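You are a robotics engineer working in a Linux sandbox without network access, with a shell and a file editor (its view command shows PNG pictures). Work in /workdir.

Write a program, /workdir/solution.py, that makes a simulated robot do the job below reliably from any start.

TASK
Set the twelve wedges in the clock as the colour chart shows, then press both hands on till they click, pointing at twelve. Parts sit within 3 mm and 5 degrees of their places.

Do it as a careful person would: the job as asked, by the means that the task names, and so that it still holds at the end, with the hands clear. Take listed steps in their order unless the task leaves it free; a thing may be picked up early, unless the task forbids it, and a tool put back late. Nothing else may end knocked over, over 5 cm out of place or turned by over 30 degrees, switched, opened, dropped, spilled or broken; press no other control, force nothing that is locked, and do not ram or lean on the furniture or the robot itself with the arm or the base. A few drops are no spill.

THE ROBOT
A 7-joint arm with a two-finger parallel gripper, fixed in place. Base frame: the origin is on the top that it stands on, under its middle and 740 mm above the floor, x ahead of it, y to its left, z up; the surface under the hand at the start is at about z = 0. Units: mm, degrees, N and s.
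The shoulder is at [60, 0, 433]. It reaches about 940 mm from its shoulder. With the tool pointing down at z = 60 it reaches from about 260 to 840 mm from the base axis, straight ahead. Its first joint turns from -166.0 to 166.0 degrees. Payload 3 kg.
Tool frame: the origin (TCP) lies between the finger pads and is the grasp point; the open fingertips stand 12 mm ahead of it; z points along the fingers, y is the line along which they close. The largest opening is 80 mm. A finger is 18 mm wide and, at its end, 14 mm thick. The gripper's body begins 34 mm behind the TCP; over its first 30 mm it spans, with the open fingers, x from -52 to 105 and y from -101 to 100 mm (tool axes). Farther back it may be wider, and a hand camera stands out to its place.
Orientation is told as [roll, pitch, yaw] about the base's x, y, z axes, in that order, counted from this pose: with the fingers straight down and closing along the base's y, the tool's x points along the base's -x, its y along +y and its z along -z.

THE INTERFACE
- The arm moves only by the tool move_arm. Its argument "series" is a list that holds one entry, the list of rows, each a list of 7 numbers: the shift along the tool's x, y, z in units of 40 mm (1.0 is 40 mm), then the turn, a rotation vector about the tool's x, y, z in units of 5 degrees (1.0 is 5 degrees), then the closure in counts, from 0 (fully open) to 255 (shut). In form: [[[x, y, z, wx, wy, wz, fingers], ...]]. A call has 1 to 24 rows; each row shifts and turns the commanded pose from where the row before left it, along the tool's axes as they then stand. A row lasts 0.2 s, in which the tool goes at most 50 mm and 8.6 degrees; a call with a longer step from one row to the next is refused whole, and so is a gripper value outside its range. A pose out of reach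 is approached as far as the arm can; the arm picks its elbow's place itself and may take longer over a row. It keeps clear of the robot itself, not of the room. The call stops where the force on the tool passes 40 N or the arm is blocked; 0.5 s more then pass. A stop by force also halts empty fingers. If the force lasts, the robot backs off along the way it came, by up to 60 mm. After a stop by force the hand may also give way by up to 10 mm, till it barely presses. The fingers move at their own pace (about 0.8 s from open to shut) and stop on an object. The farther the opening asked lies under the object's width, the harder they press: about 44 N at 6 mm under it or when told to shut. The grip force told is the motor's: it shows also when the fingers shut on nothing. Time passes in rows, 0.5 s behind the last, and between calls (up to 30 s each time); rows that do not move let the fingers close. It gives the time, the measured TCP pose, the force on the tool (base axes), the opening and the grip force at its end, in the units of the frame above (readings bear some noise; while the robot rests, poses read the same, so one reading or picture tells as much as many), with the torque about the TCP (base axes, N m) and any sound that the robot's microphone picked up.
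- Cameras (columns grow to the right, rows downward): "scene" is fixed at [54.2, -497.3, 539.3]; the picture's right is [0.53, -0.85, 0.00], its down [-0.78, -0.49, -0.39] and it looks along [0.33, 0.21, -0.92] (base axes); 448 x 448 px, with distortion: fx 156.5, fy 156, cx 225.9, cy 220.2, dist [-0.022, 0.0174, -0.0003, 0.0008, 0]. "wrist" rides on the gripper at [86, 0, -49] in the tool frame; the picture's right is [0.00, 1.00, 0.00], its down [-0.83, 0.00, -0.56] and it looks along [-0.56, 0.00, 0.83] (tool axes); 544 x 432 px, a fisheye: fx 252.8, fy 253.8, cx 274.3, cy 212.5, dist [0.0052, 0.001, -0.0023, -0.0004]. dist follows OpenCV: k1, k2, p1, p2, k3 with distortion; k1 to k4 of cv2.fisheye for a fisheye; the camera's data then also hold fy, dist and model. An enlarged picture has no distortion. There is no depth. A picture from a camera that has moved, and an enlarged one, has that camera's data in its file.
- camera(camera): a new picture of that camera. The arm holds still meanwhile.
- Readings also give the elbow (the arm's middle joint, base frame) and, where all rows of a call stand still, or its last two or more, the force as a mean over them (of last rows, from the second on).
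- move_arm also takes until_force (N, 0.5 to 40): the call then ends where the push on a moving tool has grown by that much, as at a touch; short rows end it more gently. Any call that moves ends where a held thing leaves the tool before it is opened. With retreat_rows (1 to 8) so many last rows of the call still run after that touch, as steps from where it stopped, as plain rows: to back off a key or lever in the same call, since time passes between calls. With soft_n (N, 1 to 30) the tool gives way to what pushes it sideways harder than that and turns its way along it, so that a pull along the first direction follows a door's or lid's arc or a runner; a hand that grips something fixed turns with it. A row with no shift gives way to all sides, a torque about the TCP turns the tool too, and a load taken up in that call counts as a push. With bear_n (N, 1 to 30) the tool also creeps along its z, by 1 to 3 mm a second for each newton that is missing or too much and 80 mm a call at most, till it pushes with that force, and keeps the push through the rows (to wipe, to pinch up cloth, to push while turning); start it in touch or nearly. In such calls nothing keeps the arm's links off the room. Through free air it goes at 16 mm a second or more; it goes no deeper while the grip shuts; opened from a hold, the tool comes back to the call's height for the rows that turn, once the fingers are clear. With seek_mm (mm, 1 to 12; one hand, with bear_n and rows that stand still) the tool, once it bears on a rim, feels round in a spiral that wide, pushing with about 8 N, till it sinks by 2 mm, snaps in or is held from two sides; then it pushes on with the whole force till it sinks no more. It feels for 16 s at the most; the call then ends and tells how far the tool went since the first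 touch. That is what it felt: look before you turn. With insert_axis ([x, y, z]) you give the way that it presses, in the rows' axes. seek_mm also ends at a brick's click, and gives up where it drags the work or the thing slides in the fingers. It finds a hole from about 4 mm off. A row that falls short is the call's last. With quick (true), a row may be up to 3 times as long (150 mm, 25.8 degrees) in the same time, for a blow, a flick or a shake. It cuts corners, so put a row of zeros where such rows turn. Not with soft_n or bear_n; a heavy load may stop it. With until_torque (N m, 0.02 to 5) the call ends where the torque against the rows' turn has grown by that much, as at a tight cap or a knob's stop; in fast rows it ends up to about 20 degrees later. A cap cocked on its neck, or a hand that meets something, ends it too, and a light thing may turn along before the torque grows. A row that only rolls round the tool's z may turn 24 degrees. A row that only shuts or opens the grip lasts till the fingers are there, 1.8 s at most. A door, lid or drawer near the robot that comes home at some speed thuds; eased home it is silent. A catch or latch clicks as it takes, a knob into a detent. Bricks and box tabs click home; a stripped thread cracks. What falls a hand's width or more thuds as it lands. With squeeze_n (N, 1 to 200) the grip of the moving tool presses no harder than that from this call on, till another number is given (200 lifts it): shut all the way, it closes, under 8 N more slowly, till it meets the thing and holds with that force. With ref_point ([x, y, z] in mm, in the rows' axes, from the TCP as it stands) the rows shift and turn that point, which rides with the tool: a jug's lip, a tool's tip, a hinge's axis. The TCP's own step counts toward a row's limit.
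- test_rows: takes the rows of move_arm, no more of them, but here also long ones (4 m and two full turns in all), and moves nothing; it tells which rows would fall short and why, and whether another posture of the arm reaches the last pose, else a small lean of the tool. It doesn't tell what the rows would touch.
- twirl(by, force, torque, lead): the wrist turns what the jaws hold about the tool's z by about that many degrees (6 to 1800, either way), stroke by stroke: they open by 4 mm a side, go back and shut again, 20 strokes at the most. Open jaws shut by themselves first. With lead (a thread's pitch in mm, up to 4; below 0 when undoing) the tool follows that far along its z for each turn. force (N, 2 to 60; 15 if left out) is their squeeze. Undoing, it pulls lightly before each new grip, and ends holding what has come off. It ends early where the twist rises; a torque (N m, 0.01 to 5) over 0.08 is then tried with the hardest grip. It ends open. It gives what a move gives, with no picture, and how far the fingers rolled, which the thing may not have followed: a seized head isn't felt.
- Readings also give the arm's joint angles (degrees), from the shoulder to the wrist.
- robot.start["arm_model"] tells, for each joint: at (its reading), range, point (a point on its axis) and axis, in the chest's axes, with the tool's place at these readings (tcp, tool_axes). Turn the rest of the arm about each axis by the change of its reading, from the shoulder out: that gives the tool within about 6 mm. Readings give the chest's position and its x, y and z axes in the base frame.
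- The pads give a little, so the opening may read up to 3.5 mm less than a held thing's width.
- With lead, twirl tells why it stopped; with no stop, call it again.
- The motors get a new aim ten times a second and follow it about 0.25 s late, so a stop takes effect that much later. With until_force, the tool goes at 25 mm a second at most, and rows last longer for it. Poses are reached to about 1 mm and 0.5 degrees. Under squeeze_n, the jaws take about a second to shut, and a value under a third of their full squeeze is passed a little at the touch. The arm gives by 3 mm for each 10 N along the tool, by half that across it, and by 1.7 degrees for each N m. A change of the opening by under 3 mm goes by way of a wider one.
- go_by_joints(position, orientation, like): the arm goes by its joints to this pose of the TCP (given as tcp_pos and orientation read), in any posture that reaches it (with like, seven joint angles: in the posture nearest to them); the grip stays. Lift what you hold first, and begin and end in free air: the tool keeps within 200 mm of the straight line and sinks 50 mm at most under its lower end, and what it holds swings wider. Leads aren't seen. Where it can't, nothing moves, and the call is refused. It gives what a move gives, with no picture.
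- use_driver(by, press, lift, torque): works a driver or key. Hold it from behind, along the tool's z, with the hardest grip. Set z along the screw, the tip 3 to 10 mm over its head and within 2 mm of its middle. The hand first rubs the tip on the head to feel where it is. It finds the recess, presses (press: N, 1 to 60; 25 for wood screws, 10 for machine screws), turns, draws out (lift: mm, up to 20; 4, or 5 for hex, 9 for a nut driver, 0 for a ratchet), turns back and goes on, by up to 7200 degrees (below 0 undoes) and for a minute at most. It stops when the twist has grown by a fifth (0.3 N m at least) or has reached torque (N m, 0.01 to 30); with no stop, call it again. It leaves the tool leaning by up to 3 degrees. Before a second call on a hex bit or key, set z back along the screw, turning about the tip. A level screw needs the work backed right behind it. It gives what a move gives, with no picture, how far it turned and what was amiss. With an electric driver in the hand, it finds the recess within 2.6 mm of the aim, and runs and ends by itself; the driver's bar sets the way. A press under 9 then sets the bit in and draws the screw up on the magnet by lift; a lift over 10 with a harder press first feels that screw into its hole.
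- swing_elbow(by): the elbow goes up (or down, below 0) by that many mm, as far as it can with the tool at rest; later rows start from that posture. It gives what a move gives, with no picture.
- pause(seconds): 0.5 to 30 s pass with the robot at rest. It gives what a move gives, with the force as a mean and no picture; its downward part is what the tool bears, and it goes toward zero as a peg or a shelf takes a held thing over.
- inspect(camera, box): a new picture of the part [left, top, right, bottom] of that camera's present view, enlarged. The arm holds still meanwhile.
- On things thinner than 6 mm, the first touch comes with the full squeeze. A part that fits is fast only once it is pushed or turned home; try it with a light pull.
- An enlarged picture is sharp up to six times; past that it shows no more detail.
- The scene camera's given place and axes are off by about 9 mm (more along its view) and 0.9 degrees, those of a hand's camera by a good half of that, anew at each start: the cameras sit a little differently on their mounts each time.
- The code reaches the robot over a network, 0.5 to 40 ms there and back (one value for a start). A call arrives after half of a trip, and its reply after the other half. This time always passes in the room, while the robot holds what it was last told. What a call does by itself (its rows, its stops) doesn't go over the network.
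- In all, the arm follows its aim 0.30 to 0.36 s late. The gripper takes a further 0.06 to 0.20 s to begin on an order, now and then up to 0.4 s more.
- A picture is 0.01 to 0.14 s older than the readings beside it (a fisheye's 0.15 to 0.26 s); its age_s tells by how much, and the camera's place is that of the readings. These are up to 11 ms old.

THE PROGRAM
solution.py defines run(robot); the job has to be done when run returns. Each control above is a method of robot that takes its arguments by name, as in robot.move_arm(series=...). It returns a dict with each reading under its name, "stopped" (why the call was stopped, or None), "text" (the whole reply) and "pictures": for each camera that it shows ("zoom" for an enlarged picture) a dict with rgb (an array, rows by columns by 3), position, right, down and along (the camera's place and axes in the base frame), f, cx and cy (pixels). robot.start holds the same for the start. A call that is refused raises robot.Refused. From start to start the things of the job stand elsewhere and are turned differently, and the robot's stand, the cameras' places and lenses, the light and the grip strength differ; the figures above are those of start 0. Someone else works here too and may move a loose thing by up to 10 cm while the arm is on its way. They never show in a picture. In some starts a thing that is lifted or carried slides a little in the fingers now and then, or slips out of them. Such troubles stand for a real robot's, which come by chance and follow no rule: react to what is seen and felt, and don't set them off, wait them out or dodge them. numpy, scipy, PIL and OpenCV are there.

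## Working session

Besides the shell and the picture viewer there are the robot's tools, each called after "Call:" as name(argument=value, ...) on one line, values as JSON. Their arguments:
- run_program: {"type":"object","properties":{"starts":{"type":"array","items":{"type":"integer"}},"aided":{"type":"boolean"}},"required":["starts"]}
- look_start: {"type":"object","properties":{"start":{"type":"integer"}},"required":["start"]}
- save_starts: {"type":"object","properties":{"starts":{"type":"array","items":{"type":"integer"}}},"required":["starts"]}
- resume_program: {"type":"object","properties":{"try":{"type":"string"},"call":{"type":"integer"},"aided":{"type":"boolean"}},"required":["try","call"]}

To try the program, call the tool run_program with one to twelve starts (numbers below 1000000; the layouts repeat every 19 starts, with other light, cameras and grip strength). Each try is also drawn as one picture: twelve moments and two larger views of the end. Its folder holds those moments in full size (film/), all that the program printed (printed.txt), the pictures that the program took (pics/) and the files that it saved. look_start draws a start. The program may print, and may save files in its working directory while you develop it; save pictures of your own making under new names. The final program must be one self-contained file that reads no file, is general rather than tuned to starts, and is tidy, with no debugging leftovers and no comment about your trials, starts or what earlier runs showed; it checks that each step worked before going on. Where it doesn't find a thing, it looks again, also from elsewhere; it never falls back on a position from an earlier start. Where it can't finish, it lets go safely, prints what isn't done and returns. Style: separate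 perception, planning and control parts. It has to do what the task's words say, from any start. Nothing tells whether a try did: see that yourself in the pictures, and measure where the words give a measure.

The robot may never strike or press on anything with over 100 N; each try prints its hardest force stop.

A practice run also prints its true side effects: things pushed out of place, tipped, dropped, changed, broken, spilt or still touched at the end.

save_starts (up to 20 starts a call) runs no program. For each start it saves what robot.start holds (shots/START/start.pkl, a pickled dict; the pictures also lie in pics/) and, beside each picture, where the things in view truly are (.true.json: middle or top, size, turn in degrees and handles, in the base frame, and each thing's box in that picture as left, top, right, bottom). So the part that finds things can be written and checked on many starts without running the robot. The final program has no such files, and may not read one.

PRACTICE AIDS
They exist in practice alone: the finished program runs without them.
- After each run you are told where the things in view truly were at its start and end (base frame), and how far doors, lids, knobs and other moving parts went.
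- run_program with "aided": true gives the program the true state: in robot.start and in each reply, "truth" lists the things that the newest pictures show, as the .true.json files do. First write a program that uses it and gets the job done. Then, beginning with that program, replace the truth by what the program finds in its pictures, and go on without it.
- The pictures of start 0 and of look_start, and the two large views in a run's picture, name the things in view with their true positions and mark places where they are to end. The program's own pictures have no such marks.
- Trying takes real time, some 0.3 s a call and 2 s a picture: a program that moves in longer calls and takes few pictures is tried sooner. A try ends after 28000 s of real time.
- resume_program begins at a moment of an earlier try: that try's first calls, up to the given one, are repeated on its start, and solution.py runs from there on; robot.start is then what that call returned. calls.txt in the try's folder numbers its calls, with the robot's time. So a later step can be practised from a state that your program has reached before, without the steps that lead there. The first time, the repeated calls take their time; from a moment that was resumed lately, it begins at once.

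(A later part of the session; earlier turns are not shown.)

```bash
cd /workdir; ls; cat devlib.py; cat solution.py
```

```text
__pycache__
devlib.py
fitdial.py
fitdial2.py
mont.py
montage.py
pics
runs
shots
solution.py
start0
tri.py
v
import numpy as np, pickle, json
from scipy.spatial.transform import Rotation as Rot
R0=np.diag([-1.,1,-1])
def ori2R(o): return Rot.from_euler('xyz',o,degrees=True).as_matrix()@R0
def Rz(a): return Rot.from_euler('z',a,degrees=True).as_matrix()
def Ry(a): return Rot.from_euler('y',a,degrees=True).as_matrix()
def Rx(a): return Rot.from_euler('x',a,degrees=True).as_matrix()
class A:
    def __init__(s,robot):
        s.r=robot; s.last=robot.start; s.g=0; s.log=[]; s.sync()
    def sync(s):
        s.p=np.array(s.last['tcp_pos'],float); s.R=ori2R(s.last['orientation'])
    def rows(s,p,R,step=45,turn=8,g=None):
        g=s.g if g is None else g
        rv=Rot.from_matrix(s.R.T@R).as_rotvec(degrees=True); d=np.array(p,float)-s.p
        n=max(1,int(np.ceil(max(np.linalg.norm(d)/step,np.linalg.norm(rv)/turn))))
        out=[];Rc=s.R.copy()
        for i in range(n):
            out.append([float(v) for v in [*(Rc.T@d/n/40),*(rv/n/5),g]]); Rc=Rc@Rot.from_rotvec(rv/n,degrees=True).as_matrix()
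        return out
    def go(s,p,R=None,step=45,turn=8,**k):
        R=s.R if R is None else R
        rows=s.rows(p,R,step,turn)
        for i in range(0,len(rows),24):
            s.last=s.r.move_arm(series=[rows[i:i+24]],**k)
            if s.last['stopped']: break
        s.sync()
        print('go',np.round(p,1),'->',s.last['tcp_pos'],s.last['orientation'],'F',s.last['contact_force'],s.last['stopped'],'t',s.last['clock'], list(s.last.get('pictures',{})))
        return s.last
    def grip(s,g,**k):
        s.g=g; s.last=s.r.move_arm(series=[[[0,0,0,0,0,0,g]]],**k); print('grip',g,s.last['finger_gap'],s.last['gripper_force'],s.last['stopped']); return s.last
    def keep(s,r,tag=''):
        s.log.append((tag,r)); pickle.dump(s.log,open('log.pkl','wb')); return r
    def cam(s,tag='',c='wrist'): return s.keep(s.r.camera(camera=c),tag)
    def zoom(s,box,tag='',c='wrist'): return s.keep(s.r.inspect(camera=c,box=[int(b) for b in box]),tag)
def project(pic,P):
    P=np.atleast_2d(P)-pic['position']; x=P@pic['right'];y=P@pic['down'];z=P@pic['along']
    fy=pic.get('fy',pic['f'])
    if pic.get('model')=='fisheye':
        r=np.hypot(x,y)+1e-9;t=np.arctan2(r,z);k=pic['dist'];td=t*(1+k[0]*t**2+k[1]*t**4+k[2]*t**6+k[3]*t**8);a=x*td/r;b=y*td/r
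    else:
        a=x/z;b=y/z
        if pic.get('model')=='radial':
            k=pic['dist'];r2=a*a+b*b;m=1+k[0]*r2+k[1]*r2**2+k[4]*r2**3
            a,b=a*m+2*k[2]*a*b+k[3]*(r2+2*a*a),b*m+k[2]*(r2+2*b*b)+2*k[3]*a*b
    return np.c_[pic['f']*a+pic['cx'],fy*b+pic['cy']]
def truth(r): return {t['name']:t for t in r['truth']} if isinstance(r['truth'],list) else {t['name']:t for t in r['truth']['things']}
def boxaround(pic,P,h):
    u=project(pic,P)[0]; H,W=pic['rgb'].shape[:2]; u=np.clip(u,h,[W-h,H-h]); return [u[0]-h,u[1]-h,u[0]+h,u[1]+h]
CAMP=np.array([86.,0,-49]); CAMA=np.array([-0.56,0,0.83])
def lookpose(P,dist,yaw,tilt):
    """tool pose with camera looking at P; tilt 0 = tool vertical, 34 = camera looking straight down"""
    R=Rz(yaw)@Ry(tilt)@R0
    return np.array(P,float)-R@(CAMP+CAMA*dist),R
def R2ori(R): return Rot.from_matrix(R@R0).as_euler('xyz',degrees=True)
class Kin:
    def __init__(s,start):
        m=start['arm_model']; s.at=np.array(m['at']); s.lim=np.array(m['range']); c=np.array(start['chest position'])
        s.pt=np.array(m['point'])+c; s.ax=np.array(m['axis']); s.ax/=np.linalg.norm(s.ax,axis=1)[:,None]; s.tcp=np.array(m['tcp'])+c; s.R=Rot.from_matrix(np.array(m['tool_axes']).T).as_matrix()
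    def fk(s,q):
        R=np.eye(3);t=np.zeros(3);P=[];X=[]
        Rs=Rot.from_rotvec(s.ax*np.radians(q-s.at)[:,None]).as_matrix()
        for i in range(7):
            P.append(R@s.pt[i]+t);X.append(R@s.ax[i]); t=t+R@(s.pt[i]-Rs[i]@s.pt[i]); R=R@Rs[i]
        return R@s.tcp+t,R@s.R,np.array(P),np.array(X)
    def ik(s,p,R):
        az=np.degrees(np.arctan2(p[1],p[0]-60)); yaw=np.degrees(np.arctan2(-R[1,0],-R[0,0]))
        q=np.array([az,10,0,130,0,40,(az-yaw+45+180)%360-180-45.]); W=np.array([1,1,.15,1,1,1,1])
        for i in range(100):
            pp,RR,P,X=s.fk(q); e=np.r_[p-pp,300*Rot.from_matrix(R@RR.T).as_rotvec()]
            if np.linalg.norm(e)<.5: return q
            J=np.r_[np.cross(X,pp-P).T,300*X.T]*W
            dq=np.degrees(W*(J.T@np.linalg.solve(J@J.T+100*np.eye(6),e))); q=np.clip(q+dq*min(1,15/abs(dq).max()),s.lim[:,0]+2,s.lim[:,1]-2)
def joints(s,p,R):
    if not hasattr(s,'kin'): s.kin=Kin(s.r.start)
    q=s.kin.ik(np.array(p,float),R); t0=s.last['clock']
    if q is None: print('no ik',p); return
    try: s.last=s.r.go_by_joints(position=[float(v) for v in p],orientation=[float(v) for v in R2ori(R)],like=[float(v) for v in q])
    except s.r.Refused as e: print('refused',np.round(p),e); return
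    s.sync(); print('J',np.round(np.array(s.last['tcp_pos'])-p,1),np.round(q),np.round(s.last['joint angles']),round(s.last['clock']-t0,1),s.last['stopped']); return s.last
A.joints=joints
STD=('clock','tcp_pos','orientation','contact_force','wrist_torque','finger_gap','gripper_force','joint angles','elbow','chest position','chest axes')
def extra(r): return [l[:150] for l in r['text'].split('\n') if l.split(':')[0] not in STD and 'joints allow' not in l]
import sys,os,time; sys.path.insert(0,'/workdir')
from devlib import *
def run(robot):
    t0=time.time(); a=A(robot); T=truth(robot.start); a.keep(robot.start,'start')
    def az(p): return np.degrees(np.arctan2(p[1],p[0]-60))
    def polar(r,z,d): return np.array([60+r*np.cos(np.radians(d)),r*np.sin(np.radians(d)),z])
    def settle(): a.keep(robot.pause(seconds=.6),'pose')
    a.go(a.p+[0,0,60]); d0=az(a.p); a.joints(polar(350,480,d0),Rz(d0)@Ry(5)@R0)
    A_=[az(t['centre']) for n,t in T.items() if 'wedge' in n or 'hand' in n]
    ds=np.linspace(min(A_)+15,max(A_)-15,4)
    if abs(ds[0]-d0)>abs(ds[-1]-d0): ds=ds[::-1]
    for d in ds:
        if abs(d-az(a.p))>60: m=(d+az(a.p))/2; a.joints(polar(350,480,m),Rz(m)@Ry(5)@R0)
        a.joints(polar(350,480,d),Rz(d)@Ry(5)@R0); settle(); T.update(truth(a.cam('survey')))
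    def shot(tag,P,dist,yaw,tilt,h):
        p,R=lookpose(P,dist,yaw,tilt)
        if abs(az(p)-az(a.p))>60: m=(az(p)+az(a.p))/2; a.joints(polar(350,400,m),Rz(m)@Ry(5)@R0)
        if a.joints(p,R) is None: return
        settle(); a.zoom([274-h,212-h,274+h,212+h],tag)
    c=np.array(T['clock dial']['centre'])
    for dist,yaw,tilt in [(330,-70,25),(400,0,30),(330,70,25)]: shot('dial',c,dist,az(c)+yaw,tilt,115)
    if 'colour chart' in T:
        c=np.array(T['colour chart']['centre']); shot('chart',c,480,T['colour chart']['yaw']+90,0,130)
    todo={n:np.array(t['centre']) for n,t in T.items() if ('wedge' in n or 'hand' in n) and 'board' not in n}
    while todo:
        n=min(todo,key=lambda n:todo[n][1]); near=[m for m in todo if np.linalg.norm(todo[m]-todo[n])<190]
        P=(np.min([todo[m] for m in near],0)+np.max([todo[m] for m in near],0))/2
        r=np.hypot(P[0]-60,P[1]); tilt=np.interp(r,[150,330,500,750],[55,38,15,0])
        for yaw in (-35,35): shot('parts',P,380,az(P)+yaw,tilt,105)
        for m in near: del todo[m]
    pickle.dump(T,open('truth.pkl','wb')); print('\n'*1500,'real',time.time()-t0)
```

```bash
cd /workdir; cat fitdial.py; cat mont.py; ls runs; ls runs/012_start1 runs/012_start1/pics; cat shots/0/pics/*scene*.true.json | head -c 6000
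```

```text
import pickle,numpy as np,cv2,sys
from devlib import *
from scipy.optimize import least_squares
from scipy.ndimage import map_coordinates,gaussian_filter1d
L=pickle.load(open('runs/007_start0/log.pkl','rb'))
def corrected(pic,m):
    R=np.c_[pic['right'],pic['down'],pic['along']]; R=Rot.from_matrix(R).as_matrix()
    q=dict(pic); q['position']=pic['position']+R@m[:3]; R=R@Rot.from_rotvec(m[3:6],degrees=True).as_matrix()
    q['right'],q['down'],q['along']=R.T; return q
def model(g,pose):
    r1,r2,w1,w2=g; C=np.array([[r1,-w1],[r2,-w2],[r2,w2],[r1,w1]]); P=[];Tn=[]
    for k in range(12):
        R=Rz(pose[3]+30*k)
        for i in range(4):
            a,b=C[i],C[(i+1)%4]
            for t in np.linspace(.2,.8,5):
                P.append(R@np.r_[a+t*(b-a),0]+pose[:3]); Tn.append(R@np.r_[b-a,0]/np.linalg.norm(b-a))
    return np.array(P),np.array(Tn)
if __name__=='__main__':
  for kind,tag in [('zoom','dial')]:
    pics=[r['pictures'][kind] for t,r in L if t==tag]
    x=np.r_[1.2,-.6,-12.8,0,0,.45,299.8,-212.7,26.7,-6.4,71.2,116,10.4,18.4,1,0,0]
    def cam(p,x):
        q=corrected(p,x[:6]); q['cx']=q['cx']+x[15];q['cy']=q['cy']+x[16]; q['f']=q['f']*x[14]
        if 'fy' in q: q['fy']=q['fy']*x[14]
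        return q
    for it,rng in enumerate([6,4,3,3,3,2,2,2,2]):
        obs=[]
        P,Tn=model(x[10:14],x[6:10])
        for p in pics:
            q=cam(p,x); u=project(q,P); t=project(q,P+Tn*.1)-u; t/=np.linalg.norm(t,axis=1)[:,None]
            n=np.c_[t[:,1],-t[:,0]]; out=project(q,P+np.cross(Tn,[0,0,1])*.1)-u; n*=np.sign((n*out).sum(1))[:,None]
            s=np.arange(-rng-2,rng+2.01,.25); G=p['rgb'].astype(float)@[.5,.4,.1]
            pr=np.mean([map_coordinates(G,(u[:,None]+n[:,None]*s[None,:,None]+k*t[:,None]).transpose(2,0,1)[::-1],order=1) for k in (-1,0,1)],0)
            d=gaussian_filter1d(pr,3,axis=1,order=1); j=d[:,8:-8].argmax(1)+8; i=np.arange(len(j))
            off=s[j]+.25*.5*(d[i,j-1]-d[i,j+1])/(d[i,j-1]-2*d[i,j]+d[i,j+1]-1e-9)
            obs.append((u+n*off[:,None],n,(d[i,j]>2)&(abs(off)<rng)))
        def res(x):
            P,_=model(x[10:14],x[6:10])
            w=1e3 if it<6 else 1e-3
            return np.r_[np.concatenate([(((project(cam(p,x),P)-o)*n).sum(1))[ok] for p,(o,n,ok) in zip(pics,obs)]),(x[14]-1)*w*100,x[15:]*w]
        r=least_squares(res,x,loss='cauchy',f_scale=max(.3,rng/6),x_scale='jac'); x=r.x
        if it in(5,8): print(kind,np.round(x,3).tolist(),np.median(abs(r.fun)))
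    k=0
    for o in obs: n=o[2].sum(); print(round(float(np.median(abs(r.fun[k:k+n]))),2),end=' '); k+=n
    print()
import sys,cv2,numpy as np
out=sys.argv[1]; n=int(sys.argv[2]); fs=sys.argv[3:]
ims=[cv2.imread(f) for f in fs]
H=max(i.shape[0] for i in ims);W=max(i.shape[1] for i in ims)
ims=[cv2.copyMakeBorder(i,0,H-i.shape[0],0,W-i.shape[1],0) for i in ims]
for i,f in zip(ims,fs): cv2.putText(i,f.split('/')[-1][:-4],(4,16),0,0.5,(0,255,255),1)
while len(ims)%n: ims.append(ims[0]*0)
cv2.imwrite(out,np.vstack([np.hstack(ims[i:i+n]) for i in range(0,len(ims),n)]))
002_start1
003_start0
004_start0
005_start0
006_start0
007_start0
008_start0
009_start0
010_start0
011_start6
012_start1
012_start11
012_start14
012_start17
012_start3
012_start4
012_start8
012_start9
runs/012_start1:
calls.txt
film
film.png
log.pkl
pics
printed.txt
solution.py
truth.pkl

runs/012_start1/pics:
000_scene.json
000_scene.png
000_wrist.json
000_wrist.png
006_wrist.json
006_wrist.png
009_wrist.json
009_wrist.png
013_wrist.json
013_wrist.png
016_wrist.json
016_wrist.png
021_zoom.json
021_zoom.png
024_zoom.json
024_zoom.png
028_zoom.json
028_zoom.png
032_zoom.json
032_zoom.png
037_zoom.json
037_zoom.png
040_zoom.json
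040_zoom.png
044_zoom.json
044_zoom.png
047_zoom.json
047_zoom.png
051_zoom.json
051_zoom.png
054_zoom.json
054_zoom.png
058_zoom.json
058_zoom.png
061_zoom.json
061_zoom.png
065_zoom.json
065_zoom.png
069_zoom.json
069_zoom.png
072_zoom.json
072_zoom.png
076_zoom.json
076_zoom.png
{"time_s": 0.0, "things": [{"name": "clock dial", "centre": [310.0, -214.0, 25.0], "size": [256.0, 276.0, 50.0], "yaw": -96.0, "tilt": 0, "foot_top_z": [0.0, 50.0], "box": [164, 159, 231, 218]}, {"name": "yellow wedge", "centre": [179.0, -529.0, 16.0], "size": [36.0, 44.0, 22.0], "yaw": -5.0, "tilt": 29, "foot_top_z": [-4.0, 36.0], "box": [246, 248, 263, 265]}, {"name": "orange wedge", "centre": [266.0, -15.0, 19.0], "size": [36.0, 44.0, 22.0], "yaw": 151.0, "tilt": 0, "foot_top_z": [8.0, 30.0], "box": [149, 163, 160, 176]}, {"name": "red wedge", "centre": [328.0, -636.0, 11.0], "size": [36.0, 44.0, 22.0], "yaw": 90.0, "tilt": 0, "foot_top_z": [0.0, 22.0], "box": [296, 230, 311, 247]}, {"name": "pink wedge", "centre": [317.0, 77.0, 19.0], "size": [36.0, 44.0, 22.0], "yaw": -86.0, "tilt": 0, "foot_top_z": [8.0, 30.0], "box": [140, 145, 154, 157]}, {"name": "purple wedge", "centre": [234.0, 191.0, 15.0], "size": [36.0, 44.0, 22.0], "yaw": 173.0, "tilt": 12, "foot_top_z": [-1.0, 31.0], "box": [108, 149, 120, 160]}, {"name": "blue wedge", "centre": [310.0, -427.0, 19.0], "size": [36.0, 44.0, 22.0], "yaw": -92.0, "tilt": 0, "foot_top_z": [8.0, 30.0], "box": [242, 203, 256, 218]}, {"name": "teal wedge", "centre": [368.0, 3.0, 19.0], "size": [36.0, 44.0, 22.0], "yaw": 126.0, "tilt": 0, "foot_top_z": [8.0, 30.0], "box": [162, 146, 172, 157]}, {"name": "green wedge", "centre": [145.0, -429.0, 11.0], "size": [36.0, 44.0, 22.0], "yaw": 147.0, "tilt": 0, "foot_top_z": [0.0, 22.0], "box": [218, 242, 231, 258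]}, {"name": "brown wedge", "centre": [246.0, 96.0, 19.0], "size": [36.0, 44.0, 22.0], "yaw": 128.0, "tilt": 0, "foot_top_z": [8.0, 30.0], "box": [124, 155, 136, 167]}, {"name": "black wedge", "centre": [299.0, -502.0, 19.0], "size": [36.0, 44.0, 22.0], "yaw": -32.0, "tilt": 0, "foot_top_z": [8.0, 30.0], "box": [257, 215, 272, 231]}, {"name": "grey wedge", "centre": [308.0, 144.0, 19.0], "size": [36.0, 44.0, 22.0], "yaw": -80.0, "tilt": 0, "foot_top_z": [8.0, 30.0], "box": [128, 140, 141, 153]}, {"name": "white wedge", "centre": [100.0, -612.0, 11.0], "size": [36.0, 44.0, 22.0], "yaw": -99.0, "tilt": 0, "foot_top_z": [0.0, 22.0], "box": [259, 286, 277, 305]}, {"name": "hour hand", "centre": [371.0, 123.0, 14.0], "size": [18.0, 45.0, 12.0], "yaw": 125.0, "tilt": 0, "foot_top_z": [8.0, 20.0], "box": [146, 136, 151, 146]}, {"name": "minute hand", "centre": [373.0, -559.0, 15.0], "size": [18.0, 58.0, 14.0], "yaw": -151.0, "tilt": 0, "foot_top_z": [8.0, 23.0], "box": [280, 213, 296, 219]}, {"name": "wedge board", "centre": [315.0, -495.0, 4.0], "size": [210.0, 250.0, 8.0], "yaw": -90.0, "tilt": 0, "foot_top_z": [0.0, 8.0], "box": [221, 183, 306, 267]}]}
```

```bash
cd /workdir; for s in 1 9; do python3 mont.py v/a$s.png 4 runs/012_start$s/pics/000_scene.png runs/012_start$s/pics/0{0,1}*_wrist.png runs/012_start$s/pics/02*_zoom.png runs/012_start$s/pics/03*_zoom.png; done; python3 -c "
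import cv2
for s in (1,9):
    im=cv2.imread(f'v/a{s}.png'); print(im.shape)
"
```

```text
(1632, 2176, 3)
(1632, 2176, 3)
```

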